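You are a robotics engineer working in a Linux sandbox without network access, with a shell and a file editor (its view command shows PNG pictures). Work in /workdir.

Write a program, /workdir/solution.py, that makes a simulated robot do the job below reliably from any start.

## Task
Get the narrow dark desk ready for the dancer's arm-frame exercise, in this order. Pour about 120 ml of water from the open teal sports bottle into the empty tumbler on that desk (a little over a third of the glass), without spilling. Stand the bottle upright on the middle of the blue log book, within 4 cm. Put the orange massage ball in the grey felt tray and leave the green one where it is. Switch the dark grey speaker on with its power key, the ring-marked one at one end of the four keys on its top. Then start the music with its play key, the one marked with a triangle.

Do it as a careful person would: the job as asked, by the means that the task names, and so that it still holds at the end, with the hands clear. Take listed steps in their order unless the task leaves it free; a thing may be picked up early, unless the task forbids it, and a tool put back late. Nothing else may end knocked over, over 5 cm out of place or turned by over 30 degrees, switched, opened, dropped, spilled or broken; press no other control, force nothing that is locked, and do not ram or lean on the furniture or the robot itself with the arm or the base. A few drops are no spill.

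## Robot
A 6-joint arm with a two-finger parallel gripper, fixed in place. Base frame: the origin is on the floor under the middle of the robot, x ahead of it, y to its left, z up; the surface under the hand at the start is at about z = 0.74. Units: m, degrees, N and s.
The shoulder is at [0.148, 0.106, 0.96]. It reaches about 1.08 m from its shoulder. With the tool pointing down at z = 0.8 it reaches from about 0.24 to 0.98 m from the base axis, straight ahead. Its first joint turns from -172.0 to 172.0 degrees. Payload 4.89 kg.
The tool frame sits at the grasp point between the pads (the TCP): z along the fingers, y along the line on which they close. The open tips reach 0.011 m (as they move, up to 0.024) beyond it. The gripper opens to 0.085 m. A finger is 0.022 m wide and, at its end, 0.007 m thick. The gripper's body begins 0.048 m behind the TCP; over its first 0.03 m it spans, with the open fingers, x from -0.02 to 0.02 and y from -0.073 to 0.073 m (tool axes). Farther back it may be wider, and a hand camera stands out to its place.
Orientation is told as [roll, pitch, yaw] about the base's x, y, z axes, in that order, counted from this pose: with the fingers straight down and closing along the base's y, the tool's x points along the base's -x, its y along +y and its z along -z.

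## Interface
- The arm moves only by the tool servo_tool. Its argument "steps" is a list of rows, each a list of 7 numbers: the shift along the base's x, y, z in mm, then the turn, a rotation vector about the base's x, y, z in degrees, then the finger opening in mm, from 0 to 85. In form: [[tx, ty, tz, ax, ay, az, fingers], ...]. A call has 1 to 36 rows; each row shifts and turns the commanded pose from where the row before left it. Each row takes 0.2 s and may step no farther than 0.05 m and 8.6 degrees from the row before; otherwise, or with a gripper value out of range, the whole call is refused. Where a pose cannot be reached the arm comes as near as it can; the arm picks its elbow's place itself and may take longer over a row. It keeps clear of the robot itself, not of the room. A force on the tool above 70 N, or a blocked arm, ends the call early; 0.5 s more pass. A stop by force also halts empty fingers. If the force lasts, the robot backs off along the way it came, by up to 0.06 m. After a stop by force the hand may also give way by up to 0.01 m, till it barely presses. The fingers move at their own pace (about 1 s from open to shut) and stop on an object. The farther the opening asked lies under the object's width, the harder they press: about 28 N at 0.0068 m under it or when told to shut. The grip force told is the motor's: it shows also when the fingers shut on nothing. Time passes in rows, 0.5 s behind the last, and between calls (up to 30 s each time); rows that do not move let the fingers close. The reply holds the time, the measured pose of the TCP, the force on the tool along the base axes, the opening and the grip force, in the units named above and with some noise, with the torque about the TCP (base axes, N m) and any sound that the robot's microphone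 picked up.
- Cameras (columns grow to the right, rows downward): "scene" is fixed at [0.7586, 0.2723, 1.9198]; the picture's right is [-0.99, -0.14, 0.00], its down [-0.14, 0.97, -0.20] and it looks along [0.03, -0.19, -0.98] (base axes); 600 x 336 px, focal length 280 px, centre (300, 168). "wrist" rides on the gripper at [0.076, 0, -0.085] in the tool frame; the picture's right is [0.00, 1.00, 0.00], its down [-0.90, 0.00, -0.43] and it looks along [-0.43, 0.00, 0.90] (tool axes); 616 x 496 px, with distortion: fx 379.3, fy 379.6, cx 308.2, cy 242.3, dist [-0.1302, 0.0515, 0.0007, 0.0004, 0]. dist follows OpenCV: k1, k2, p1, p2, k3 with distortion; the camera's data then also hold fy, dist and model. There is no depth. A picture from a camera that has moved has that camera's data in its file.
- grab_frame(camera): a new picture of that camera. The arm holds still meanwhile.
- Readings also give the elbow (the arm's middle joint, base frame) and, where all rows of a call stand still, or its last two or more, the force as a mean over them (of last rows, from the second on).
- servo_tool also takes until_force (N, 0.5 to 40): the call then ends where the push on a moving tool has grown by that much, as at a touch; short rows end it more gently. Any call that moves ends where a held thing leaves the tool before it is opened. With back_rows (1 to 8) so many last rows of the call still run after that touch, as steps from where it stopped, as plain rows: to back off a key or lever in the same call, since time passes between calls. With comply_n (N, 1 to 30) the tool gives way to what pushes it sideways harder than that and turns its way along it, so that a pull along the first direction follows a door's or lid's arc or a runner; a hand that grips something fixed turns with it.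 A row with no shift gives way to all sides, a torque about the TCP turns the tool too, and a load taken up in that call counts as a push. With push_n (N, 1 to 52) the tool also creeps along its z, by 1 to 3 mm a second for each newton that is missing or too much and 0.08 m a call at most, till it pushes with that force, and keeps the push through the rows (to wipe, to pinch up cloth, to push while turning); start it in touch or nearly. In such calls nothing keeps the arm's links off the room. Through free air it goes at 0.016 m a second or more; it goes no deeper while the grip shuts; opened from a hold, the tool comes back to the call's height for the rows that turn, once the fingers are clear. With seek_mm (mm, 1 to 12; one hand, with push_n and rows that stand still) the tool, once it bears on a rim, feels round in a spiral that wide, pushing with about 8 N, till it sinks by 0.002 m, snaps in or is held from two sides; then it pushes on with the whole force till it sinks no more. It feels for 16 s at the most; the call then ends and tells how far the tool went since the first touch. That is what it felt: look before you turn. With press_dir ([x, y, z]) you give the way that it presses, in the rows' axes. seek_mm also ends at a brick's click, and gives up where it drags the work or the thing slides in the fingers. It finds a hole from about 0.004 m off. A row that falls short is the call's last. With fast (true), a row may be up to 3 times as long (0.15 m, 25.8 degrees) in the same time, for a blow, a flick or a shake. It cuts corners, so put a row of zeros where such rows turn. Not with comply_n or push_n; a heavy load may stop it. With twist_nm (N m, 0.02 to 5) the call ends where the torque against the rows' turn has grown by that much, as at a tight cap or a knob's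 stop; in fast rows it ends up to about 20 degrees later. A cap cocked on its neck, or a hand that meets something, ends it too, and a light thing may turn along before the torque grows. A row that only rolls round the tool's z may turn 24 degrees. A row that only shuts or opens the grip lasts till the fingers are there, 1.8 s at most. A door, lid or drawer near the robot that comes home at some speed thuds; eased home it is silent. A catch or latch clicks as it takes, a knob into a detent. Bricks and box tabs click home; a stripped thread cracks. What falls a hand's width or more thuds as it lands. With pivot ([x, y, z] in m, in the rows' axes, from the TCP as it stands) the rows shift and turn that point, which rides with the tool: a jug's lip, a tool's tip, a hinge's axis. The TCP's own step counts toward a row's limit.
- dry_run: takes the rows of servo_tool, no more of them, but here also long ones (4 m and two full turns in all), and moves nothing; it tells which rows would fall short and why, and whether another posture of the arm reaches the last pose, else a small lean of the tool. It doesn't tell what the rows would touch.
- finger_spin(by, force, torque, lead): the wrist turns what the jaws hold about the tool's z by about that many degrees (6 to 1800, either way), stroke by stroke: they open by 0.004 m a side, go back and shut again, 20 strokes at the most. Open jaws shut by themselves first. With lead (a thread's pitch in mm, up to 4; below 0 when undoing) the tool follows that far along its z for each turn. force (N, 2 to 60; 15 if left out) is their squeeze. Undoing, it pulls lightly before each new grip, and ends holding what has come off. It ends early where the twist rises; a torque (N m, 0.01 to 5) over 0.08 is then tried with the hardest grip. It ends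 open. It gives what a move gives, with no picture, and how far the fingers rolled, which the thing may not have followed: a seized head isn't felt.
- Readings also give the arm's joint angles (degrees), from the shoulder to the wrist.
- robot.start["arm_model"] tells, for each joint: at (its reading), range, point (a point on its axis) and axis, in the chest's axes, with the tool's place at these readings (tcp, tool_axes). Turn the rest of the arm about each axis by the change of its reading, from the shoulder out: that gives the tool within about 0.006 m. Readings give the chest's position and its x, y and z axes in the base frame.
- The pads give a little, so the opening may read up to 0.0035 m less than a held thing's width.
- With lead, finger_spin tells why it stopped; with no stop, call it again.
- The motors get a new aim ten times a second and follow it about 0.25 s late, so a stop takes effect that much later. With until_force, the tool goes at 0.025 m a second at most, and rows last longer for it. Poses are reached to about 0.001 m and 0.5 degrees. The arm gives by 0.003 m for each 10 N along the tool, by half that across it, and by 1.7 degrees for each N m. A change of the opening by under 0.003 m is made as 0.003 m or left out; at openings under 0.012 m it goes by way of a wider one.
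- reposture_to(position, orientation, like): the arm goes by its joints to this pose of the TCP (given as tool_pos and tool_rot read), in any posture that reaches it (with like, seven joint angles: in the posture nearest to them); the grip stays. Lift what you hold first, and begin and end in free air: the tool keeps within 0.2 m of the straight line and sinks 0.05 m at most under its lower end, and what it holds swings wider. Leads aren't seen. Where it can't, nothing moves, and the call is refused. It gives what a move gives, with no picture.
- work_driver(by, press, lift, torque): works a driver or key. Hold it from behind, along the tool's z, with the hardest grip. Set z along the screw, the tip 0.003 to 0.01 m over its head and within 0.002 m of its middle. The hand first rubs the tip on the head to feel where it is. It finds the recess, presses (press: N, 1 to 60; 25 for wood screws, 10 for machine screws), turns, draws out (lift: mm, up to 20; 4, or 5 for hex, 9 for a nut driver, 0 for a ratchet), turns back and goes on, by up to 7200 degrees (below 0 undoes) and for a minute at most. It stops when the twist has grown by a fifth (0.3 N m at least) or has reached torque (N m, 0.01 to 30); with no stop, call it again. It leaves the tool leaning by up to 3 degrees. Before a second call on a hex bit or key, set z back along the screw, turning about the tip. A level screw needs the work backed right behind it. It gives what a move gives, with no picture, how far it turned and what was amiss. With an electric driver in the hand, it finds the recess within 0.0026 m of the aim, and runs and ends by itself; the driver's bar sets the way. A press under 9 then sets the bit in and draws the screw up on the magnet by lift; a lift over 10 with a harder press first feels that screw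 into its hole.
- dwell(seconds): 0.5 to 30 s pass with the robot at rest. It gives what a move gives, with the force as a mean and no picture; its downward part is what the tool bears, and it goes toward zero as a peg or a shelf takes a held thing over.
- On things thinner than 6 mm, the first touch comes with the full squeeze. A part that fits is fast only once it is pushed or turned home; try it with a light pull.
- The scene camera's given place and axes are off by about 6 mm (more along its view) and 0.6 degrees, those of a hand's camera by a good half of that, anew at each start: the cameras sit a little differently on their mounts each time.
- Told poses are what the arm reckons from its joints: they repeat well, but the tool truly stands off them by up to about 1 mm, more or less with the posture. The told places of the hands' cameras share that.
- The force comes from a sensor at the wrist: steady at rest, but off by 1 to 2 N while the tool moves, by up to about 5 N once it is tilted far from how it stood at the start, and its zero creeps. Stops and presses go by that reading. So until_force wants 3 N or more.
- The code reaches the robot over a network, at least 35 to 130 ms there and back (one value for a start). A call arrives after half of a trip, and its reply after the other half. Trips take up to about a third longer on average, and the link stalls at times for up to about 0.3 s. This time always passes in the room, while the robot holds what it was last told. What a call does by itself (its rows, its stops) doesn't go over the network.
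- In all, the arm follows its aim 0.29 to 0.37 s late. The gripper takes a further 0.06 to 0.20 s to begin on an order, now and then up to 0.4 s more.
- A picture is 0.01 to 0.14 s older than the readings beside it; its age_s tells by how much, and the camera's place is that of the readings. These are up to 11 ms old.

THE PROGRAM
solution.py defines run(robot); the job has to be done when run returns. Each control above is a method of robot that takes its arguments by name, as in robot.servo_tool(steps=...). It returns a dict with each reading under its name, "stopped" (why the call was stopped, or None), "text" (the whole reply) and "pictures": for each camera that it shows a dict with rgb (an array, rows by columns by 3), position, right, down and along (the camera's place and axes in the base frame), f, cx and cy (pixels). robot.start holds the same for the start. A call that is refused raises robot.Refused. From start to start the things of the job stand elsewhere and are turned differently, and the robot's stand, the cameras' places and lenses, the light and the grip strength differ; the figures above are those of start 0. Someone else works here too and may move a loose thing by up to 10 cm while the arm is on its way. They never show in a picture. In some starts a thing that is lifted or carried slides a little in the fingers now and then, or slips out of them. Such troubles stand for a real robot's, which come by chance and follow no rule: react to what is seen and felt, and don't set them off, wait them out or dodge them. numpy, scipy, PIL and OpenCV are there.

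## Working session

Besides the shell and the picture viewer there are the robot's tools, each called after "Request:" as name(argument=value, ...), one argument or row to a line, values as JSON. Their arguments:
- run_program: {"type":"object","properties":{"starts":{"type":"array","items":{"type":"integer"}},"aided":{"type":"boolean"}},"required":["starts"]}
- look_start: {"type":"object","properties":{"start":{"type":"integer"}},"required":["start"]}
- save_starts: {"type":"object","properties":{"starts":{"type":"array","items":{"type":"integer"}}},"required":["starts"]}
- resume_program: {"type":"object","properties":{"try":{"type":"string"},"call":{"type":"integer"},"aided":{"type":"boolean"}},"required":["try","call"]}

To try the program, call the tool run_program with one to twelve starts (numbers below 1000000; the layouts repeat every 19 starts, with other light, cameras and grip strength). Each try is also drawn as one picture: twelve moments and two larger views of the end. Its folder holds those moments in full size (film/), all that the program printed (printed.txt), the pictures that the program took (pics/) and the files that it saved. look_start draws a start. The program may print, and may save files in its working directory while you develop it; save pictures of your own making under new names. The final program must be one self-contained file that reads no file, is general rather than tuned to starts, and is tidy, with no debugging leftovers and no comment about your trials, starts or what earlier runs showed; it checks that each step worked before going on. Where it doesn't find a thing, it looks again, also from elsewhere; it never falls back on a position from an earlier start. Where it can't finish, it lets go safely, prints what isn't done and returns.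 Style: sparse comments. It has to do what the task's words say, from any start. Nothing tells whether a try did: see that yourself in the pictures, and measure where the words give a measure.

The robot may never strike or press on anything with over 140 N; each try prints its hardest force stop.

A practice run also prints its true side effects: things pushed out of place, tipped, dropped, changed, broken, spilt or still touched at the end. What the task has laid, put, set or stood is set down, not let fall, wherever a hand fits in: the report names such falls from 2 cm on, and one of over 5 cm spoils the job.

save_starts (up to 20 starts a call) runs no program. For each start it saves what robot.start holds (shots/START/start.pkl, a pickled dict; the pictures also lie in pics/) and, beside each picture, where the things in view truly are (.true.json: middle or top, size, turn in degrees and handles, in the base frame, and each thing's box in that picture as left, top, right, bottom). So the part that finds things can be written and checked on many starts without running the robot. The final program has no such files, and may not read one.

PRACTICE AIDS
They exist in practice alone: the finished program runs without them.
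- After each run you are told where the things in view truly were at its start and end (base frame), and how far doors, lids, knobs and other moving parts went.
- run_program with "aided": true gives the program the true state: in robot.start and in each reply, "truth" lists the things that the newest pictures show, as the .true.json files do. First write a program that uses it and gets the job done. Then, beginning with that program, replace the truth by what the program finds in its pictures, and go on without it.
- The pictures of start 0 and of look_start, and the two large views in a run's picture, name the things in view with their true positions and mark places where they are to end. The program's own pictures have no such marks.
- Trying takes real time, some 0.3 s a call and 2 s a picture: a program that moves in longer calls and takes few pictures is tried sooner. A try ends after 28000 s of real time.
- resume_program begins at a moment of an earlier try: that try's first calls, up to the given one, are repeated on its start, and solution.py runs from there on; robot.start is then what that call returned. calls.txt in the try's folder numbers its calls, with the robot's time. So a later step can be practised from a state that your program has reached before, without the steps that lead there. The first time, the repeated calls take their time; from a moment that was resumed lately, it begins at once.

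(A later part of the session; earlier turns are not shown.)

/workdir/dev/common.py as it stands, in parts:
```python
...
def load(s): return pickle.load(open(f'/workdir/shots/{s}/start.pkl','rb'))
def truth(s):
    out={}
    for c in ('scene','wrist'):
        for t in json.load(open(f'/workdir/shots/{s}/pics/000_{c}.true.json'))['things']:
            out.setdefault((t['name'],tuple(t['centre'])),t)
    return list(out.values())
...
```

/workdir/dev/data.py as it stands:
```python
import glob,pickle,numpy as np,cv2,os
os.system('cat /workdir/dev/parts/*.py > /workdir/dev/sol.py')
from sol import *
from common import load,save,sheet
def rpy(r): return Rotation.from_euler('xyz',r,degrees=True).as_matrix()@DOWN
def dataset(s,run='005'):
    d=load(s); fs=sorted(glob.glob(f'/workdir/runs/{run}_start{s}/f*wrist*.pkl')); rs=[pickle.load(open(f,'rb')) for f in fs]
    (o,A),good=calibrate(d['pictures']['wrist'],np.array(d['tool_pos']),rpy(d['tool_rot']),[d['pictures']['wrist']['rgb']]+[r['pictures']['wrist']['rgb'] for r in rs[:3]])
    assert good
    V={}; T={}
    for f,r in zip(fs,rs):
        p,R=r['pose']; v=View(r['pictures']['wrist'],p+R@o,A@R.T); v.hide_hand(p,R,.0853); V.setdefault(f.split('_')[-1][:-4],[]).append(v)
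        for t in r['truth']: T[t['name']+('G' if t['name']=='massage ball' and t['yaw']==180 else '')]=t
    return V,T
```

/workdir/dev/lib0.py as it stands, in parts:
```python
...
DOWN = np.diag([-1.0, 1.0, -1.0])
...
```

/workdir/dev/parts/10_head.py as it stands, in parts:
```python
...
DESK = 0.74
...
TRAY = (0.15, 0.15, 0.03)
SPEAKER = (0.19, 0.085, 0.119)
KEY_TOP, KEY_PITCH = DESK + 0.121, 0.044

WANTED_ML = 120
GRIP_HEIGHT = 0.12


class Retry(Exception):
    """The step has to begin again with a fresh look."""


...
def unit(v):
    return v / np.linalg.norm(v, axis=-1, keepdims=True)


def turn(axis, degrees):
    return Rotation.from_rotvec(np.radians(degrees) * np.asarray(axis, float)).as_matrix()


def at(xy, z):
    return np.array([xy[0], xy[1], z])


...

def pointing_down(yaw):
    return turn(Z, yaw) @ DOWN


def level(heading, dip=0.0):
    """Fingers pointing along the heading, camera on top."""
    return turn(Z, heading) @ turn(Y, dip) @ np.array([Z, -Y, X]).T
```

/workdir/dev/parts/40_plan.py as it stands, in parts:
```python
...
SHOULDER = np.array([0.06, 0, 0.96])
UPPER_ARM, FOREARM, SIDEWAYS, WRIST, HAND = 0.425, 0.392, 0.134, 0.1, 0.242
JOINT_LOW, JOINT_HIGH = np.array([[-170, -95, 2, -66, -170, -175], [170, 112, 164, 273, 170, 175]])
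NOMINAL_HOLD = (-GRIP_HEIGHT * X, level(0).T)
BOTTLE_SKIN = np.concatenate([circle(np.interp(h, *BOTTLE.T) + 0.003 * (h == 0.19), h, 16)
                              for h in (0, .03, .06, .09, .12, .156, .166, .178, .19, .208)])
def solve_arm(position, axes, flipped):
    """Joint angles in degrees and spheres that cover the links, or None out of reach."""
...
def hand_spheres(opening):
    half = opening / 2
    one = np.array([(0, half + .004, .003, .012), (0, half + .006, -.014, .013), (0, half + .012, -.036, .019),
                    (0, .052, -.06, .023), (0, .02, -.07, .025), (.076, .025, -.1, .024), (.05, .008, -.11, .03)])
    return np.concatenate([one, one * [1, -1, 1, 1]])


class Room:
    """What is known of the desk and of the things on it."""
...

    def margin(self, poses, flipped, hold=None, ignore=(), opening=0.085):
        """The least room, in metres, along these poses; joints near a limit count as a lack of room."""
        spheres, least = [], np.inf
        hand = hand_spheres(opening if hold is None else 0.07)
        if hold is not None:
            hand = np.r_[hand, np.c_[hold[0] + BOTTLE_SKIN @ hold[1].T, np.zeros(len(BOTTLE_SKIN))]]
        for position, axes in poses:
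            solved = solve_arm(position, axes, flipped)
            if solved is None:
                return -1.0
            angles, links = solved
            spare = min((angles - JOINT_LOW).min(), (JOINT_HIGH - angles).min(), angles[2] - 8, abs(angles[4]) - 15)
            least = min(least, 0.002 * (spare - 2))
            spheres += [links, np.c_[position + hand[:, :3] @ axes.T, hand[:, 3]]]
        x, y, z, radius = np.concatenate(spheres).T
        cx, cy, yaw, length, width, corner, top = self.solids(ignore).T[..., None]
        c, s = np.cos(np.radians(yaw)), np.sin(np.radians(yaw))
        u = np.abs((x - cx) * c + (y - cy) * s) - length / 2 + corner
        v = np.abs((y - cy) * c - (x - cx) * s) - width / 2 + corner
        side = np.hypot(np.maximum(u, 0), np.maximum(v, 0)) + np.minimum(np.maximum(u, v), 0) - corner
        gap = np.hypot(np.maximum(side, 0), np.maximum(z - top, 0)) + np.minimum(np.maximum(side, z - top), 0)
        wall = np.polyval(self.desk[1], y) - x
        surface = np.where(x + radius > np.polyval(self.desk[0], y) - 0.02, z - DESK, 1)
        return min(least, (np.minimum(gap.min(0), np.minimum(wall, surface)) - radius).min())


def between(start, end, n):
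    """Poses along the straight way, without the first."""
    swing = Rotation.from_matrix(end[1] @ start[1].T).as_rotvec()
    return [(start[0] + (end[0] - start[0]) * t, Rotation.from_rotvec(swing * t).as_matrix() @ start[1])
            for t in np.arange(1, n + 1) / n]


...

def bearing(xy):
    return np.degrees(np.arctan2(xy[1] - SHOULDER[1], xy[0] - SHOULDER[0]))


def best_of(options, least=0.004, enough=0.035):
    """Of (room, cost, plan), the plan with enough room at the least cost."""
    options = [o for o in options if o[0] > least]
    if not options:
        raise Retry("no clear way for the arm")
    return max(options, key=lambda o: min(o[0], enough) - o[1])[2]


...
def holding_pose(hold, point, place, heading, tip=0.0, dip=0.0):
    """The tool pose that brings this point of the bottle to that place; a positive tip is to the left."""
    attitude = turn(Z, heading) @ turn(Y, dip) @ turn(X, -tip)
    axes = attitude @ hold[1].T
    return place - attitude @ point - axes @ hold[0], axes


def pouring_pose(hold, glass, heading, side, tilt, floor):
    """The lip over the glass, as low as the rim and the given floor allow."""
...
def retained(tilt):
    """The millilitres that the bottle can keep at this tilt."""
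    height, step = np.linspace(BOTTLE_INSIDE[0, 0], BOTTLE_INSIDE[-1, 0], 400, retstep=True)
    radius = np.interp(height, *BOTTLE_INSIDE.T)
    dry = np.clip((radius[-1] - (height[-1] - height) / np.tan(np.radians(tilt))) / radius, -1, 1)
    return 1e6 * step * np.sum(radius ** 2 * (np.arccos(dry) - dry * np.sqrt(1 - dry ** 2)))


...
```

View /workdir/view/a.png

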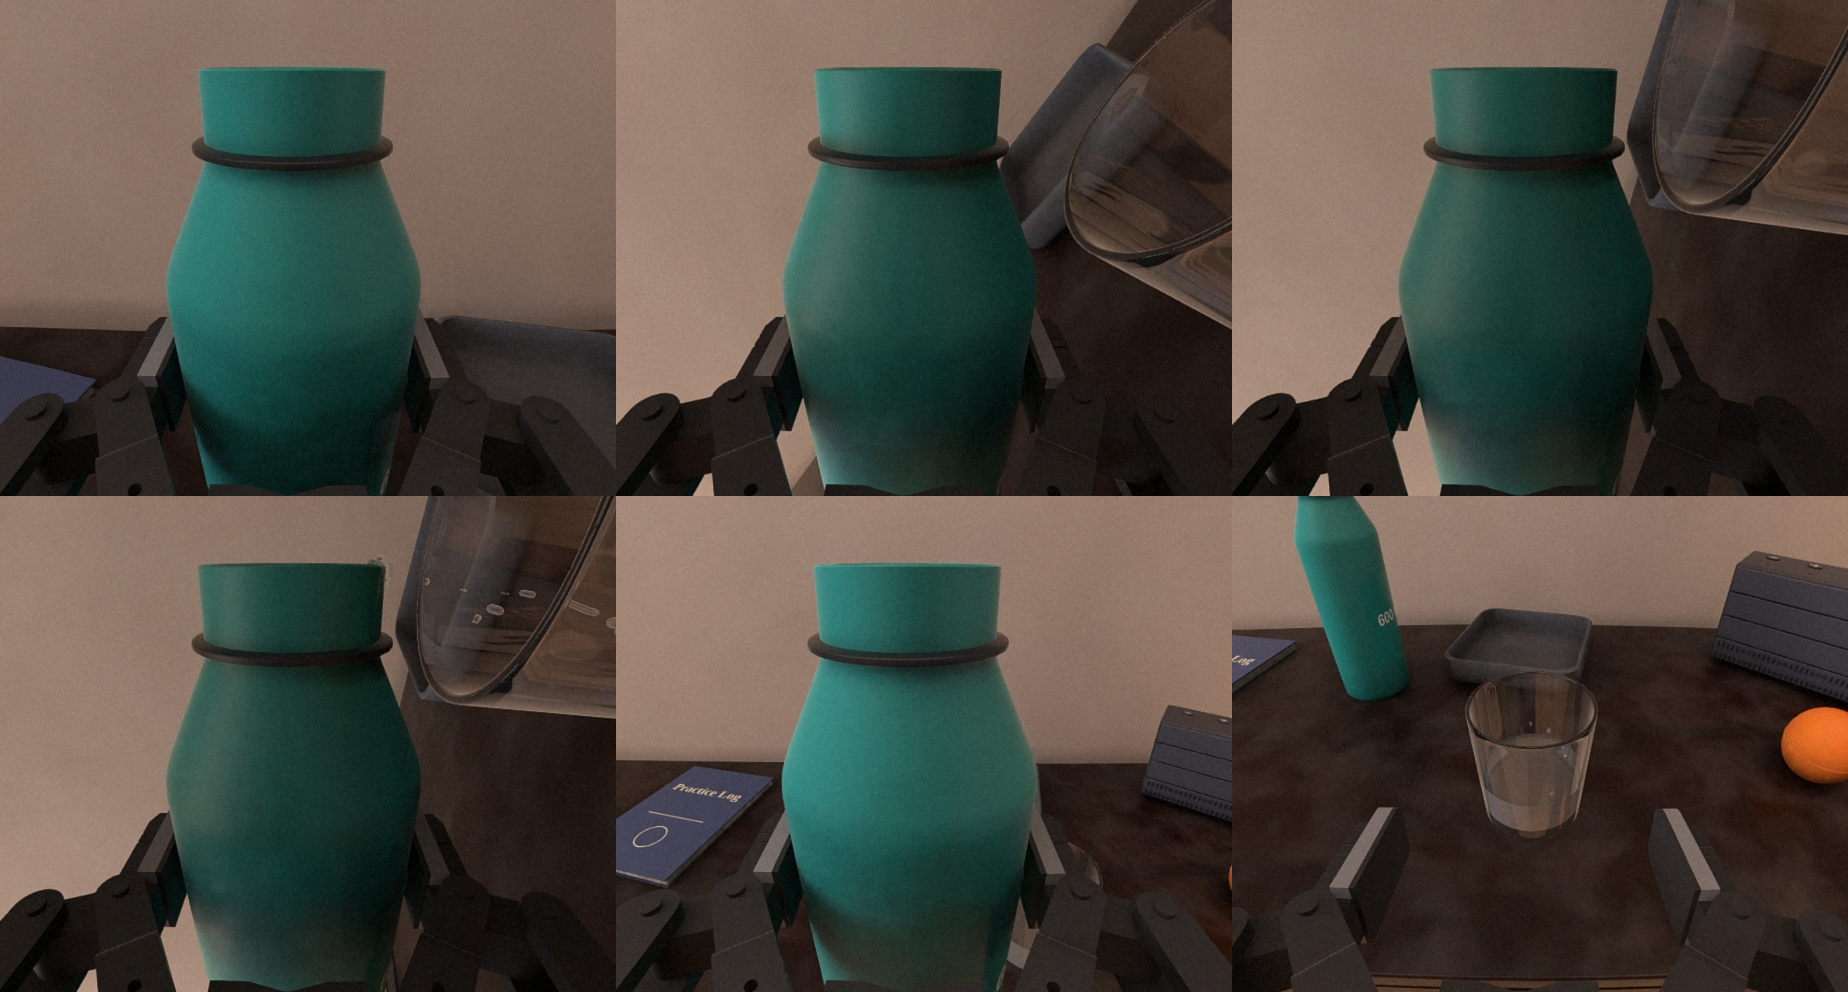

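```bash
cd /workdir/dev && python - <<'E'
from data import *
for t in list(range(30,70,5))+list(range(70,95,2)): print(t, round(retained(t)), round(retained(t-.5)-retained(t+.5),1))
for s in range(19):
    d=load(s); print(s,d['tool_pos'],d['tool_rot'],d['opening'])
E
```

```text
30 623 0.6
35 620 0.7
40 615 1.1
45 609 1.7
50 598 2.4
55 584 3.3
60 565 4.5
65 537 6.6
70 496 10.3
72 473 12.7
74 445 16.1
76 408 20.5
78 364 22.8
80 318 23.9
82 270 24.1
84 221 23.9
86 174 23.0
88 130 21.6
90 88 19.5
92 52 16.3
94 25 10.4
0 [0.5052, -0.1978, 1.1019] [-0.1, 0.0, 0.0] 0.0853
1 [0.5537, -0.0863, 1.1076] [0.0, 0.0, 0.0] 0.0851
2 [0.512, 0.1493, 1.1231] [0.0, 0.0, 0.0] 0.0851
3 [0.5487, -0.2777, 1.1571] [0.0, 0.0, 0.0] 0.0852
4 [0.4124, -0.2547, 1.1012] [0.0, 0.0, -0.1] 0.0853
5 [0.3631, 0.3196, 1.1469] [0.0, 0.0, 0.0] 0.0853
6 [0.3329, -0.2805, 1.1477] [0.0, 0.0, 0.0] 0.0853
7 [0.4177, 0.3965, 1.1627] [0.0, 0.0, -0.1] 0.0852
8 [0.5222, -0.2033, 1.1336] [0.0, 0.1, 0.1] 0.0851
9 [0.4786, 0.3357, 1.1566] [0.0, 0.0, 0.0] 0.0851
10 [0.6262, -0.1381, 1.1336] [0.0, 0.0, 0.0] 0.0851
11 [0.4014, 0.2784, 1.0891] [0.0, 0.0, -0.1] 0.0851
12 [0.5636, 0.046, 1.1714] [0.0, 0.0, 0.0] 0.0851
13 [0.554, 0.085, 1.0821] [0.0, -0.1, 0.0] 0.0851
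14 [0.3749, 0.3627, 1.0924] [0.0, 0.0, 0.0] 0.0853
15 [0.5451, -0.2313, 1.1149] [-0.1, 0.1, 0.0] 0.0851
16 [0.327, 0.3368, 1.156] [0.0, 0.0, 0.2] 0.0851
17 [0.4976, 0.0564, 1.1503] [0.0, 0.0, -0.1] 0.0851
18 [0.4344, -0.3221, 1.076] [-0.1, 0.0, 0.0] 0.0853
```

```bash
cd /workdir/dev && python - <<'E'
from common import *
for s in range(19):
    T=truth(s); print(s,' | '.join(f"{t['name'][:14]} {t['centre'][0]:.2f},{t['centre'][1]:.2f}" for t in T if 'volume' not in t['name']))
E
```

```text
0 sports bottle 0.81,0.19 | tumbler 0.64,0.02 | practice log b 0.81,0.43 | massage ball 0.67,-0.22 | felt tray 0.87,0.03 | speaker power  0.90,-0.26 | speaker play k 0.87,-0.29 | massage ball 0.66,-0.33
1 sports bottle 0.67,0.43 | tumbler 0.57,0.07 | practice log b 0.83,0.20 | massage ball 0.60,-0.12 | felt tray 0.81,-0.09 | massage ball 0.57,-0.31
2 sports bottle 0.45,0.26 | tumbler 0.45,-0.02 | practice log b 0.73,0.33 | massage ball 0.52,-0.44 | felt tray 0.72,-0.05 | sports bottle  0.55,0.33
3 sports bottle 0.52,0.15 | tumbler 0.67,-0.06 | practice log b 0.84,0.33 | massage ball 0.53,-0.15 | felt tray 0.84,-0.06 | speaker power  0.85,-0.31 | speaker play k 0.82,-0.34 | massage ball 0.57,-0.32 | portable speak 0.80,-0.35
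4 sports bottle 0.55,0.17 | tumbler 0.56,-0.04 | practice log b 0.86,0.27 | massage ball 0.55,-0.29 | felt tray 0.83,-0.03 | speaker power  0.85,-0.31 | speaker play k 0.82,-0.34 | massage ball 0.49,-0.38
5 sports bottle 0.51,0.30 | tumbler 0.54,0.15 | practice log b 0.82,0.34 | massage ball 0.64,-0.09 | felt tray 0.69,0.12
6 sports bottle 0.58,0.24 | tumbler 0.72,0.26 | practice log b 0.82,0.47 | massage ball 0.54,-0.09 | felt tray 0.77,0.07 | speaker power  0.85,-0.21 | speaker play k 0.82,-0.24
7 sports bottle 0.73,0.38 | tumbler 0.69,-0.03 | practice log b 0.80,0.20 | massage ball 0.54,-0.02 | felt tray 0.84,-0.01 | sports bottle  0.60,0.38
8 sports bottle 0.50,0.28 | tumbler 0.74,0.20 | practice log b 0.76,0.41 | massage ball 0.46,0.11 | felt tray 0.76,-0.02 | speaker power  0.80,-0.26 | speaker play k 0.77,-0.29 | massage ball 0.52,-0.21 | portable speak 0.75,-0.30
9 sports bottle 0.69,0.19 | tumbler 0.61,-0.01 | practice log b 0.88,0.17 | massage ball 0.55,-0.39 | felt tray 0.85,-0.04 | sports bottle  0.65,0.33
10 sports bottle 0.50,0.16 | tumbler 0.66,0.10 | practice log b 0.77,0.49 | massage ball 0.56,-0.12 | felt tray 0.84,0.04 | speaker power  0.85,-0.26 | speaker play k 0.82,-0.29 | massage ball 0.57,-0.24 | portable speak 0.80,-0.30
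11 sports bottle 0.57,0.31 | tumbler 0.57,0.13 | practice log b 0.83,0.32 | massage ball 0.63,-0.00 | felt tray 0.77,0.03 | sports bottle  0.60,0.43
12 sports bottle 0.54,0.47 | tumbler 0.62,0.05 | practice log b 0.68,0.40 | massage ball 0.56,-0.18 | felt tray 0.79,0.06 | speaker power  0.80,-0.26 | speaker play k 0.77,-0.29
13 sports bottle 0.80,0.11 | tumbler 0.60,0.14 | practice log b 0.86,0.33 | massage ball 0.67,-0.00 | felt tray 0.87,-0.05 | speaker play k 0.87,-0.29 | massage ball 0.62,-0.21 | desk drawer 0.68,0.20
14 sports bottle 0.57,0.29 | tumbler 0.59,0.19 | practice log b 0.83,0.24 | massage ball 0.58,0.08 | felt tray 0.81,0.00 | sports bottle  0.65,0.38
15 sports bottle 0.54,0.48 | tumbler 0.53,0.07 | practice log b 0.76,0.27 | massage ball 0.65,-0.12 | felt tray 0.79,0.05 | speaker power  0.80,-0.26 | speaker play k 0.77,-0.29 | massage ball 0.52,-0.24 | portable speak 0.75,-0.30
16 sports bottle 0.68,0.51 | tumbler 0.59,0.09 | practice log b 0.85,0.34 | massage ball 0.61,-0.14 | felt tray 0.82,0.09
17 sports bottle 0.54,0.05 | tumbler 0.65,0.09 | practice log b 0.83,0.12 | massage ball 0.62,-0.16 | felt tray 0.78,-0.11 | speaker power  0.85,-0.31 | speaker play k 0.82,-0.34
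18 sports bottle 0.75,0.22 | tumbler 0.58,0.20 | practice log b 0.80,0.39 | massage ball 0.68,-0.30 | felt tray 0.67,-0.02 | massage ball 0.62,-0.20
```

```bash
cd /workdir/dev && cat >> parts/40_plan.py <<'E'
def first_volume(weighed, kept, tails, forces):
    """What the bottle held, from its weight and from how it grew lighter at each tilt."""
    volume = weighed + np.arange(-200.0, 200.0)
    gone = np.maximum(volume[:, None] - np.minimum.accumulate(kept), 0)
    late = (TAIL_SHARE * NEWTON_PER_ML * np.diff(gone, prepend=0) - tails) / 0.035
    misfit = ((volume - weighed) / 30) ** 2 + 5 * np.log1p(late ** 2 / 4).sum(1) \
        + len(forces) * np.var(forces - NEWTON_PER_ML * gone, axis=1) / 0.18 ** 2
    weight = np.exp((misfit.min() - misfit) / 2)
    return float(weight @ volume / weight.sum())


# ---------------------------------------------------------------- choosing the ways

HEADINGS = np.arange(-75.0, 106.0, 7.5)


def dense(poses, n=3):
    return [poses[0]] + [p for a, b in zip(poses, poses[1:]) for p in between(a, b, n)]


def plan_bottle_grasp(room, base, prefer=None):
    """Two poses to look from, then the grasp."""
    xy, options = room.things["bottle"], []
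    for heading in HEADINGS:
        back, grasp = -turn(Z, heading) @ X, at(xy, base + GRIP_HEIGHT)
        for dip in (0, 12):
            for standoff in (0.07, 0.04):
                way = [(grasp + (standoff + 0.03) * back + 0.17 * Z, level(heading, 15)),
                       (grasp + standoff * back + 0.05 * Z, level(heading, dip)), (grasp, level(heading, dip))]
                cost = 1e-4 * abs(heading - (bearing(xy) if prefer is None else prefer)) + 6e-4 * dip - 0.1 * standoff
                options.append((room.margin(dense(way), True, ignore=["bottle"]), cost, (heading, way)))
    return best_of(options)


def peek_pose(hold, camera, target, heading, side, tip, dip, distance):
    """The bottle leans aside so that the camera sees the target past it."""
    axes = holding_pose(hold, np.zeros(3), target, heading, side * tip, dip)[1]
    return target - axes @ (camera + distance * np.array([-0.196, -0.467 * side, 0.862])), axes


def plan_peek(room, hold, camera, target, sides, distance, dips=(25, 35)):
    options = []
    for heading in HEADINGS:
        for side in sides:
            for dip in dips:
                pose = peek_pose(hold, camera, target, heading, side, 45 - dip / 3, dip, distance)
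                over = (at(pose[0], max(pose[0][2], TRAVEL)), pose[1])
                cost = 1e-4 * abs(heading - bearing(target)) + 3e-4 * dip
                options.append((room.margin(dense([over, pose], 2), True, hold), cost, pose))
    return best_of(options, 0.015, 0.05)


def plan_pour(room, hold):
    """Heading, side and lowest height of the bottle for the pour."""
    glass, options = room.things["tumbler"], []
    for heading in HEADINGS:
        for side in (-1, 1):
            for floor in (DESK + 0.03, DESK + 0.075):
                way = [pouring_pose(hold, glass, heading, side, tilt, floor) for tilt in (0, 30, 55, 70, 82, 94)]
                margin = min(room.margin(way, True, hold, ["tumbler"]), room.margin(way, True, opening=0.07) + 0.01)
                options.append((margin, 1e-4 * abs(heading - bearing(glass)) + 0.1 * floor, (heading, side, floor)))
    return best_of(options, 0.008)


def plan_set_down(room, hold, foot):
    """The heading at which the bottle can be stood there and left."""
    options = []
    for heading in HEADINGS:
        position, axes = holding_pose(hold, np.zeros(3), foot, heading)
        way = [(at(position, TRAVEL), axes), (position - 0.005 * Z, axes), *leaving(position, axes)]
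        options.append((room.margin(dense(way), True), 1e-4 * abs(heading - bearing(foot)), heading))
    return best_of(options)


def leaving(position, axes):
    back = -at(unit(axes[:2, 2]), 0)
    return [(position + 0.05 * back + 0.04 * Z, axes), (position + 0.09 * back + 0.16 * Z, axes)]


def plan_yaw(room, point, ignore, yaws, prefer=None, opening=0.085):
    """The yaw at which the hand can go straight down to that point."""
    options = []
    for yaw in yaws:
        way = dense([(at(point, TRAVEL), pointing_down(yaw)), (point, pointing_down(yaw))], 8)
        cost = 1e-4 * abs(yaw - (bearing(point) if prefer is None else prefer))
        options.append((room.margin(way, False, ignore=ignore, opening=opening, lowest=DESK - 0.03), cost, yaw))
    return best_of(options, 0.0)


E
python - <<'E'
import re
p='/workdir/dev/parts/40_plan.py'; s=open(p).read()
s=s.replace("def margin(self, poses, flipped, hold=None, ignore=(), opening=0.085):","def margin(self, poses, flipped, hold=None, ignore=(), opening=0.085, lowest=DESK):")
s=s.replace("- 0.02, z - DESK, 1)","- 0.02, z - lowest, 1)")
s=s.replace("NOMINAL_HOLD = (-GRIP_HEIGHT * X, level(0).T)\n","")
open(p,'w').write(s)
p='/workdir/dev/parts/10_head.py'; s=open(p).read()
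s=s.replace("""WANTED_ML = 120
GRIP_HEIGHT = 0.12
""","""WANTED_ML = 120
NEWTON_PER_ML = 0.00981
EMPTY_BOTTLE_N = 1.1
TAIL_SHARE = 0.6  # of what a step of tilt pours, this much leaves after the arm has stopped
GRIP_HEIGHT = 0.12
TRAVEL = 1.02  # from this height on the hand and its load clear everything on the desk
""").replace("SPEAKER = (0.19, 0.085, 0.119)\n","")
open(p,'w').write(s)
E
cat > t3.py <<'E'
from data import *
from common import truth
import time
def room_of(s):
    T=truth(s); R=Room(); 
    kx=[t for t in T if t['name']=='speaker play key']
    for t in T:
        c=np.array(t['centre'][:2])
        n={'sports bottle':'bottle','tumbler':'tumbler'}.get(t['name'])
        if n: R.things[n]=c
        if t['name']=='massage ball': R.things['green ball' if t['yaw']==180 else 'orange ball']=c
        if t['name']=='practice log book': R.things['book']=np.r_[c,t['yaw']]
        if t['name']=='felt tray': R.things['tray']=np.r_[c,t['yaw']]
    far={0:.968,1:.92,2:.868,3:.92,4:.92,5:.92,6:.92,7:.92,8:.868,9:.968,10:.92,11:.92,12:.868,13:.968,14:.92,15:.868,16:.968,17:.92,18:.92}[s]
    R.desk=(np.array([0,far-.455]),np.array([0,far]))
    k=np.array(kx[0]['centre'][:2]) if kx else np.array([far-.098,-.29])
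    R.things['speaker']=k+np.outer(np.arange(4)-1,[-.027,-.035])
    return R
import sol
orig=sol.best_of; log=[]
def spy(options,*a):
    r=orig(options,*a); log.append([o[0] for o in options if o[2] is r][0]); return r
sol.best_of=spy
if __name__=='__main__':
  for s in range(19):
    R=room_of(s); t=time.time(); log.clear(); cam=np.array([.076,0,-.085])
    h,way=plan_bottle_grasp(R,DESK); p,A=way[-1]; dip=np.degrees(np.arcsin(-A[2,2])); t1=time.time()-t
    hold=(A.T@(at(R.things.pop('bottle'),DESK)-p),A.T@turn(Z,h))
    pk=plan_peek(R,hold,cam,at(R.things['tumbler'],DESK+.05),(-1,1),.33)
    pk2=plan_peek(R,hold,cam,at(R.things['tumbler'],DESK+.05),(-1,1),.23,(10,20,30))
    po=plan_pour(R,hold)
    pb=plan_peek(R,hold,cam,at(R.things['book'],DESK),(-1,1),.42)
    sd=plan_set_down(R,hold,at(R.things['book'],DESK+.012)); R.things['bottle']=R.things['book'][:2]
    y1=plan_yaw(R,at(R.things['orange ball'],.776),['orange ball'],np.arange(-100,101,10))
    y2=plan_yaw(R,at(R.things['tray'],.78),['orange ball','tray'],np.arange(-100,101,10))
    y3=plan_yaw(R,at(R.things['speaker'][0],.883),['speaker'],np.arange(-100,101,10),opening=0)
    print(s,'grasp',h,round(dip),'peek z %.2f %.2f %.2f'%(pk[0][2],pk2[0][2],pb[0][2]),'pour',po,'set',sd,'yaws',y1,y2,y3,np.round(np.array(log)*1000),'%.1f %.1fs'%(t1,time.time()-t))
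E
python t3.py
```

```text
Traceback (most recent call last):
  File "/workdir/dev/t3.py", line 36, in <module>
    y3=plan_yaw(R,at(R.things['speaker'][0],.883),['speaker'],np.arange(-100,101,10),opening=0)
  File "/workdir/dev/sol.py", line 698, in plan_yaw
    return best_of(options, 0.0)
  File "/workdir/dev/t3.py", line 22, in spy
    r=orig(options,*a); log.append([o[0] for o in options if o[2] is r][0]); return r
  File "/workdir/dev/sol.py", line 574, in best_of
    raise Retry("no clear way for the arm")
sol.Retry: no clear way for the arm
```

```bash
cd /workdir/dev && python - <<'E'
from t3 import *
R=room_of(0); p=at(R.things['speaker'][0],.883); print(p)
for yaw in range(-90,91,15):
    q,sp=solve_arm(p,pointing_down(yaw),False)
    h=hand_spheres(0); hw=p+h[:,:3]@pointing_down(yaw).T
    print(yaw,q.round(),round(R.margin([(p,pointing_down(yaw))],False,ignore=['speaker'],opening=0),3), (sp[:,0]+sp[:,3]).max().round(3),(hw[:,0]+h[:,3]).max().round(3))
for z in (.9,.95,1.0,1.02): print(z,solve_arm(at(p,z),DOWN,False))
E
grep -n "joint" ../runs/002_start0/printed.txt | head; cat e1.py | tail -30
```

```text
[ 0.897 -0.256  0.883]
-90 [-26.  62.  33.  95.  90.  64.] -0.004 0.943 0.972
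-75 [-26.  62.  33.  95.  90.  49.] -0.002 0.943 0.97
-60 [-26.  62.  33.  95.  90.  34.] 0.003 0.943 0.965
-45 [-26.  62.  33.  95.  90.  19.] 0.011 0.943 0.957
-30 [-26.  62.  33.  95.  90.   4.] 0.022 0.943 0.946
-15 [-26.  62.  33.  95.  90. -11.] 0.025 0.943 0.933
0 [-26.  62.  33.  95.  90. -26.] 0.025 0.943 0.922
15 [-26.  62.  33.  95.  90. -41.] 0.025 0.943 0.933
30 [-26.  62.  33.  95.  90. -56.] 0.022 0.943 0.946
45 [-26.  62.  33.  95.  90. -71.] 0.011 0.943 0.957
60 [-26.  62.  33.  95.  90. -86.] 0.003 0.943 0.965
75 [ -26.   62.   33.   95.   90. -101.] -0.002 0.943 0.97
90 [ -26.   62.   33.   95.   90. -116.] -0.004 0.943 0.972
0.9 (array([-25.81279595,  61.50273365,  31.53516896,  93.03790261,
        90.        , -25.81279595]), array([[ 0.897     , -0.256     ,  1.167     ,  0.044     ],
       [ 0.897     , -0.256     ,  1.14128571,  0.044     ],
       [ 0.897     , -0.256     ,  1.11557143,  0.044     ],
       [ 0.897     , -0.256     ,  1.08985714,  0.044     ],
       [ 0.897     , -0.256     ,  1.06414286,  0.044     ],
       [ 0.897     , -0.256     ,  1.03842857,  0.044     ],
       [ 0.897     , -0.256     ,  1.01271429,  0.044     ],
       [ 0.897     , -0.256     ,  0.987     ,  0.044     ],
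       [ 0.897     , -0.256     ,  1.142     ,  0.046     ],
       [ 0.85949077, -0.23785699,  1.142     ,  0.046     ],
       [ 0.82198154, -0.21971399,  1.142     ,  0.046     ],
       [ 0.78447231, -0.20157098,  1.142     ,  0.046     ],
       [ 0.80697785, -0.21245678,  1.142     ,  0.048     ],
       [ 0.79010485, -0.24734037,  1.142     ,  0.048     ],
       [ 0.77323185, -0.28222395,  1.142     ,  0.048     ],
       [ 0.75635886, -0.31710754,  1.142     ,  0.048     ],
       [ 0.73948586, -0.35199112,  1.142     ,  0.048     ],
       [ 0.75167796, -0.32678492,  1.142     ,  0.052     ],
       [ 0.70724809, -0.30626642,  1.14459683,  0.052     ],
       [ 0.66281822, -0.28574792,  1.14719366,  0.052     ],
       [ 0.61838835, -0.26522943,  1.14979049,  0.052     ],
       [ 0.57395848, -0.24471093,  1.15238733,  0.052     ],
       [ 0.52952861, -0.22419243,  1.15498416,  0.052     ],
       [ 0.48509874, -0.20367393,  1.15758099,  0.052     ],
       [ 0.44066887, -0.18315543,  1.16017782,  0.052     ],
       [ 0.396239  , -0.16263694,  1.16277465,  0.052     ],
       [ 0.396239  , -0.16263694,  1.16277465,  0.066     ],
       [ 0.41655917, -0.1206266 ,  1.16277465,  0.066     ],
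       [ 0.43687934, -0.07861626,  1.16277465,  0.066     ],
       [ 0.45719951, -0.03660592,  1.16277465,  0.066     ]]))
0.95 (array([-25.81279595,  61.68089469,  23.87308997,  85.55398466,
        90.        , -25.81279595]), array([[ 0.897     , -0.256     ,  1.217     ,  0.044     ],
       [ 0.897     , -0.256     ,  1.19128571,  0.044     ],
       [ 0.897     , -0.256     ,  1.16557143,  0.044     ],
       [ 0.897     , -0.256     ,  1.13985714,  0.044     ],
       [ 0.897     , -0.256     ,  1.11414286,  0.044     ],
       [ 0.897     , -0.256     ,  1.08842857,  0.044     ],
       [ 0.897     , -0.256     ,  1.06271429,  0.044     ],
       [ 0.897     , -0.256     ,  1.037     ,  0.044     ],
       [ 0.897     , -0.256     ,  1.192     ,  0.046     ],
       [ 0.85949077, -0.23785699,  1.192     ,  0.046     ],
       [ 0.82198154, -0.21971399,  1.192     ,  0.046     ],
       [ 0.78447231, -0.20157098,  1.192     ,  0.046     ],
       [ 0.80697785, -0.21245678,  1.192     ,  0.048     ],
       [ 0.79010485, -0.24734037,  1.192     ,  0.048     ],
       [ 0.77323185, -0.28222395,  1.192     ,  0.048     ],
       [ 0.75635886, -0.31710754,  1.192     ,  0.048     ],
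       [ 0.73948586, -0.35199112,  1.192     ,  0.048     ],
       [ 0.75167796, -0.32678492,  1.192     ,  0.052     ],
       [ 0.70731884, -0.30630064,  1.18820153,  0.052     ],
       [ 0.66295972, -0.28581637,  1.18440306,  0.052     ],
       [ 0.6186006 , -0.26533209,  1.1806046 ,  0.052     ],
       [ 0.57424148, -0.24484781,  1.17680613,  0.052     ],
       [ 0.52988235, -0.22436353,  1.17300766,  0.052     ],
       [ 0.48552323, -0.20387926,  1.16920919,  0.052     ],
       [ 0.44116411, -0.18339498,  1.16541072,  0.052     ],
       [ 0.39680499, -0.1629107 ,  1.16161226,  0.052     ],
       [ 0.39680499, -0.1629107 ,  1.16161226,  0.066     ],
       [ 0.41712516, -0.12090036,  1.16161226,  0.066     ],
       [ 0.43744533, -0.07889002,  1.16161226,  0.066     ],
       [ 0.45776549, -0.03687968,  1.16161226,  0.066     ]]))
1.0 (array([-25.81279595,  66.19285252,   7.44266122,  73.63551373,
        90.        , -25.81279595]), array([[ 0.897     , -0.256     ,  1.267     ,  0.044     ],
       [ 0.897     , -0.256     ,  1.24128571,  0.044     ],
       [ 0.897     , -0.256     ,  1.21557143,  0.044     ],
       [ 0.897     , -0.256     ,  1.18985714,  0.044     ],
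       [ 0.897     , -0.256     ,  1.16414286,  0.044     ],
       [ 0.897     , -0.256     ,  1.13842857,  0.044     ],
       [ 0.897     , -0.256     ,  1.11271429,  0.044     ],
       [ 0.897     , -0.256     ,  1.087     ,  0.044     ],
       [ 0.897     , -0.256     ,  1.242     ,  0.046     ],
       [ 0.85949077, -0.23785699,  1.242     ,  0.046     ],
       [ 0.82198154, -0.21971399,  1.242     ,  0.046     ],
       [ 0.78447231, -0.20157098,  1.242     ,  0.046     ],
       [ 0.80697785, -0.21245678,  1.242     ,  0.048     ],
       [ 0.79010485, -0.24734037,  1.242     ,  0.048     ],
       [ 0.77323185, -0.28222395,  1.242     ,  0.048     ],
       [ 0.75635886, -0.31710754,  1.242     ,  0.048     ],
       [ 0.73948586, -0.35199112,  1.242     ,  0.048     ],
       [ 0.75167796, -0.32678492,  1.242     ,  0.052     ],
       [ 0.70897309, -0.30710079,  1.22819441,  0.052     ],
       [ 0.66626821, -0.28741667,  1.21438881,  0.052     ],
       [ 0.62356334, -0.26773254,  1.20058322,  0.052     ],
       [ 0.58085846, -0.24804841,  1.18677763,  0.052     ],
       [ 0.53815359, -0.22836428,  1.17297204,  0.052     ],
       [ 0.49544871, -0.20868015,  1.15916644,  0.052     ],
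       [ 0.45274384, -0.18899603,  1.14536085,  0.052     ],
       [ 0.41003896, -0.1693119 ,  1.13155526,  0.052     ],
       [ 0.41003896, -0.1693119 ,  1.13155526,  0.066     ],
       [ 0.43035913, -0.12730156,  1.13155526,  0.066     ],
       [ 0.4506793 , -0.08529122,  1.13155526,  0.066     ],
       [ 0.47099946, -0.04328088,  1.13155526,  0.066     ]]))
1.02 None
5:{'stopped': None, 'text': "time: 1.3\ntool_pos: [0.6005, -0.1994, 1.0995]\ntool_rot: [-0.1, 0.2, 0.0]\nft_force: [-0.3, -0.3, 0.0]\nmoment: [0.03, -0.06, 0.0]\nopening: 0.0853\ngrasp_force: 0.2\njoint angles: [-33.6, 9.6, 0.0, 85.9, 95.3, 90.2, -33.6]\nelbow: [0.123, -0.033, 1.379]\njoints allow a turn about the tool's z of: [200.0, -140.0]\nchest position: [0.0002, -0.0001, 0.9599]\nchest axes: [[1.0, 0.0, -0.0001], [0.0, 1.0, 0.0], [0.0001, 0.0, 1.0]]", 'time': 1.3, 'tool_pos': [0.6005, -0.1994, 1.0995], 'tool_rot': [-0.1, 0.2, 0.0], 'ft_force': [-0.3, -0.3, 0.0], 'moment': [0.03, -0.06, 0.0], 'opening': 0.0853, 'grasp_force': 0.2, 'joint angles': [-33.6, 9.6, 0.0, 85.9, 95.3, 90.2, -33.6], 'elbow': [0.123, -0.033, 1.379], "joints allow a turn about the tool's z of": [200.0, -140.0], 'chest position': [0.0002, -0.0001, 0.9599], 'chest axes': [[1.0, 0.0, -0.0001], [0.0, 1.0, 0.0], [0.0001, 0.0, 1.0]]} []
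29:joint angles: [-33.7, 9.4, 0.0, 86.1, 95.5, 90.0, -33.7]
45:joint angles: [-25.9, 62.0, 0.0, 33.0, 95.0, 90.1, 12.2]
47:joints allow a turn about the tool's z of: [160.0, -180.0]
60:joint angles: [-25.9, 62.0, 0.0, 33.0, 95.0, 90.1, 12.2]
72:joint angles: [-25.8, 61.3, 0.0, 28.9, 90.3, 90.1, 12.2]
74:joints allow a turn about the tool's z of: [160.0, -180.0]
85:joint angles: [-25.8, 61.3, 0.0, 29.0, 90.4, 90.1, 12.2]
99:joint angles: [-28.7, 58.4, 0.0, 40.0, 98.6, 90.1, 9.4]
101:joints allow a turn about the tool's z of: [160.0, -180.0]
def run(robot):
    a = Arm(robot)
    print(ik(a.p, a.R, False), robot.start['joint angles'])
    print(robot.start['truth'])
    r = a.move([0.6, -0.2, 1.1]); print({k: v for k, v in r.items() if k not in ('pictures', 'truth')}, list(r.get('pictures', {})))
    r = a.look(); print({k: v for k, v in r.items() if k not in ('pictures', 'truth')}, list(r.get('pictures', {})))
    for s in (0.5, 0.5, 1, 1, 2, 2, 5, 5, 10, 10, 10, 10, 30, 30):
        r = robot.dwell(seconds=s); print(s, r['time'], r['ft_force'], r['moment'])
    print(r['text'])
    pw = np.array([0.897, -0.257, 0.861]); pl = np.array([0.87, -0.291, 0.861]); c = np.array([0.856, -0.309, 0.861])
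    a.move(c + [-0.02, 0, 0.14], tool(0, 0)); a.look(tag='keys')
    a.move(c + [0, 0, 0.07], tool(-38, 0)); a.look(tag='keys')
    a.grip(0); a.look(tag='keys_shut')
    a.move(pw + [0, 0, 0.04]); a.look(tag='pw')
    r = a.move(pw + [0, 0, 0.01], step=0.002, until_force=5); print(r['text'])
    r = robot.dwell(seconds=1); print(r['text']); a.last = r
    r = a.move(pw + [0, 0, 0.06]); print(r['text']); a.look(tag='pw_after')
    r = robot.dwell(seconds=3); print(r['text'])
    a.move(pl + [0, 0, 0.04]); a.look(tag='pl')
    r = a.move(pl + [0, 0, 0.01], step=0.002, until_force=5); print(r['text'])
    r = a.move(pl + [0, 0, 0.06]); print(r['text']); a.look(tag='pl_after')
    r = robot.dwell(seconds=3); print(r['text'])
    a.move(c + [0, 0, 0.07], tool(-38, 0)); a.grip(85); a.look(tag='keys_after')
    a.move([0.5, 0, 1.15], tool(0, 0))
    p = np.array([0.62, 0.1, 1.1]); R = tool(10, 90); q = ik(p, R, True); print(q)
    try:
        r = robot.reposture_to(position=list(p), orientation=list(R_to_rpy(R)), like=list(q)); print(r['text']); a.last = r
    except robot.Refused as e: print('refused', e)
    a.look(); a.look('scene')
    print(robot.dwell(seconds=2)['text'])
```

```bash
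cd /workdir/dev && python - <<'E'
p='/workdir/dev/parts/40_plan.py'; s=open(p).read()
s=s.replace('''def bearing(xy):''','''def from_above(point, yaw):
    """The pose with the fingers down at that point; they lean outward where the arm is too short otherwise."""
    out = at(point - SHOULDER, 0)
    span = 0.975 * (UPPER_ARM + FOREARM)
    reach = np.hypot(np.sqrt(span ** 2 - (point[2] + HAND - SHOULDER[2]) ** 2) + WRIST, SIDEWAYS)
    lean = np.degrees(np.arcsin(np.clip((np.linalg.norm(out) - reach) / HAND, 0, 0.6)))
    return point, turn(np.cross(unit(out), Z), lean) @ turn(Z, yaw) @ DOWN


def bearing(xy):''')
s=s.replace('''        way = dense([(at(point, TRAVEL), pointing_down(yaw)), (point, pointing_down(yaw))], 8)
''','''        way = dense([from_above(at(point, TRAVEL), yaw), from_above(point, yaw)], 8)
''')
open(p,'w').write(s)
p='/workdir/dev/parts/10_head.py'; s=open(p).read()
s=s.replace('''def pointing_down(yaw):
    return turn(Z, yaw) @ DOWN


''','')
open(p,'w').write(s)
E
python t3.py
```

```text
0 grasp 15.0 0 peek z 0.95 0.87 0.97 pour (np.float64(0.0), -1, 0.815) set 30.0 yaws -60 0 -20 [ 46.  57.  54.  42. 117.  71.  38.  53.  25.] 0.1 0.6s
1 grasp 37.5 0 peek z 0.95 0.88 0.97 pour (np.float64(7.5), -1, 0.815) set 0.0 yaws -10 -10 -20 [ 74.  68.  55.  37. 103.  57.  51.  40.  25.] 0.1 0.6s
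2 grasp -7.5 0 peek z 0.95 0.88 0.97 pour (np.float64(-45.0), -1, 0.815) set 22.5 yaws -40 0 -20 [40. 56. 42. 36. 95. 72. 51. 55. 25.] 0.1 0.5s
3 grasp -15.0 0 peek z 0.95 0.88 0.97 pour (np.float64(-7.5), -1, 0.815) set 22.5 yaws -20 0 -20 [ 34.  66.  28.  42. 117.  42.  51.  38.  27.] 0.1 0.6s
4 grasp -15.0 0 peek z 0.95 0.87 0.97 pour (np.float64(-15.0), -1, 0.815) set 15.0 yaws 20 0 -20 [ 45.  54.  47.  38. 113.  37.  38.  48.  27.] 0.1 0.6s
5 grasp 7.5 0 peek z 0.95 0.88 0.97 pour (np.float64(15.0), -1, 0.815) set 15.0 yaws -10 10 -20 [ 40.  73.  58.  36. 117.  44.  51.  35.  25.] 0.1 0.6s
6 grasp 7.5 0 peek z 0.95 0.88 0.97 pour (np.float64(22.5), -1, 0.815) set 30.0 yaws -10 10 -10 [ 38.  89.  28.  42. 117.  49.  51.  55.  27.] 0.1 0.6s
7 grasp 30.0 0 peek z 0.95 0.88 0.97 pour (np.float64(-22.5), -1, 0.815) set 15.0 yaws 0 0 -20 [74. 63. 28. 39. 95. 71. 51. 32. 25.] 0.1 0.6s
8 grasp 0.0 0 peek z 0.95 0.88 0.97 pour (np.float64(15.0), -1, 0.815) set 30.0 yaws 10 0 -20 [ 45.  91.  28.  42. 109.  70.  49.  55.  25.] 0.1 0.6s
9 grasp 15.0 0 peek z 0.95 0.88 0.97 pour (np.float64(0.0), -1, 0.815) set 15.0 yaws -40 0 -20 [ 56.  58.  51.  42. 114.  38.  51.  55.  25.] 0.1 0.6s
10 grasp -22.5 0 peek z 0.95 0.88 0.97 pour (np.float64(7.5), -1, 0.815) set 37.5 yaws -40 0 -20 [ 37.  64.  28.  42. 117.  72.  38.  38.  27.] 0.1 0.6s
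11 grasp 30.0 0 peek z 0.95 0.88 0.97 pour (np.float64(15.0), -1, 0.815) set 15.0 yaws 0 0 -20 [ 37.  68.  48.  39. 117.  52.  36.  55.  25.] 0.1 0.6s
12 grasp 45.0 0 peek z 0.95 0.88 0.97 pour (np.float64(7.5), -1, 0.815) set 30.0 yaws -20 0 -20 [61. 58. 28. 42. 94. 71. 51. 34. 25.] 0.1 0.6s
13 grasp 15.0 12 peek z 0.98 0.89 1.01 pour (np.float64(15.0), -1, 0.815) set 22.5 yaws 0 0 -20 [35. 67. 55. 30. 91. 56. 51. 53. 25.] 0.1 0.6s
14 grasp -15.0 0 peek z 0.95 0.88 0.97 pour (np.float64(22.5), -1, 0.815) set -15.0 yaws 60 0 -20 [ 28.  72.  51.  42. 112.  36.  32.  55.  25.] 0.1 0.6s
15 grasp 45.0 0 peek z 0.95 0.88 0.97 pour (np.float64(-7.5), -1, 0.815) set 15.0 yaws -10 0 -20 [62. 65. 55. 37. 89. 58. 51. 34. 25.] 0.1 0.6s
16 grasp 37.5 0 peek z 0.95 0.88 0.97 pour (np.float64(7.5), -1, 0.815) set 22.5 yaws -10 10 -20 [ 74.  63.  57.  42. 117.  67.  51.  55.  25.] 0.1 0.6s
17 grasp -30.0 0 peek z 0.95 0.88 0.97 pour (np.float64(7.5), -1, 0.815) set -30.0 yaws -20 -10 -20 [ 39.  60.  28.  42. 103.  45.  51.  55.  27.] 0.1 0.6s
18 grasp 45.0 0 peek z 0.95 0.88 0.97 pour (np.float64(22.5), -1, 0.815) set 15.0 yaws -30 0 -20 [ 27.  50.  59.  42. 116.  50.   8.  55.  25.] 0.1 0.6s
```

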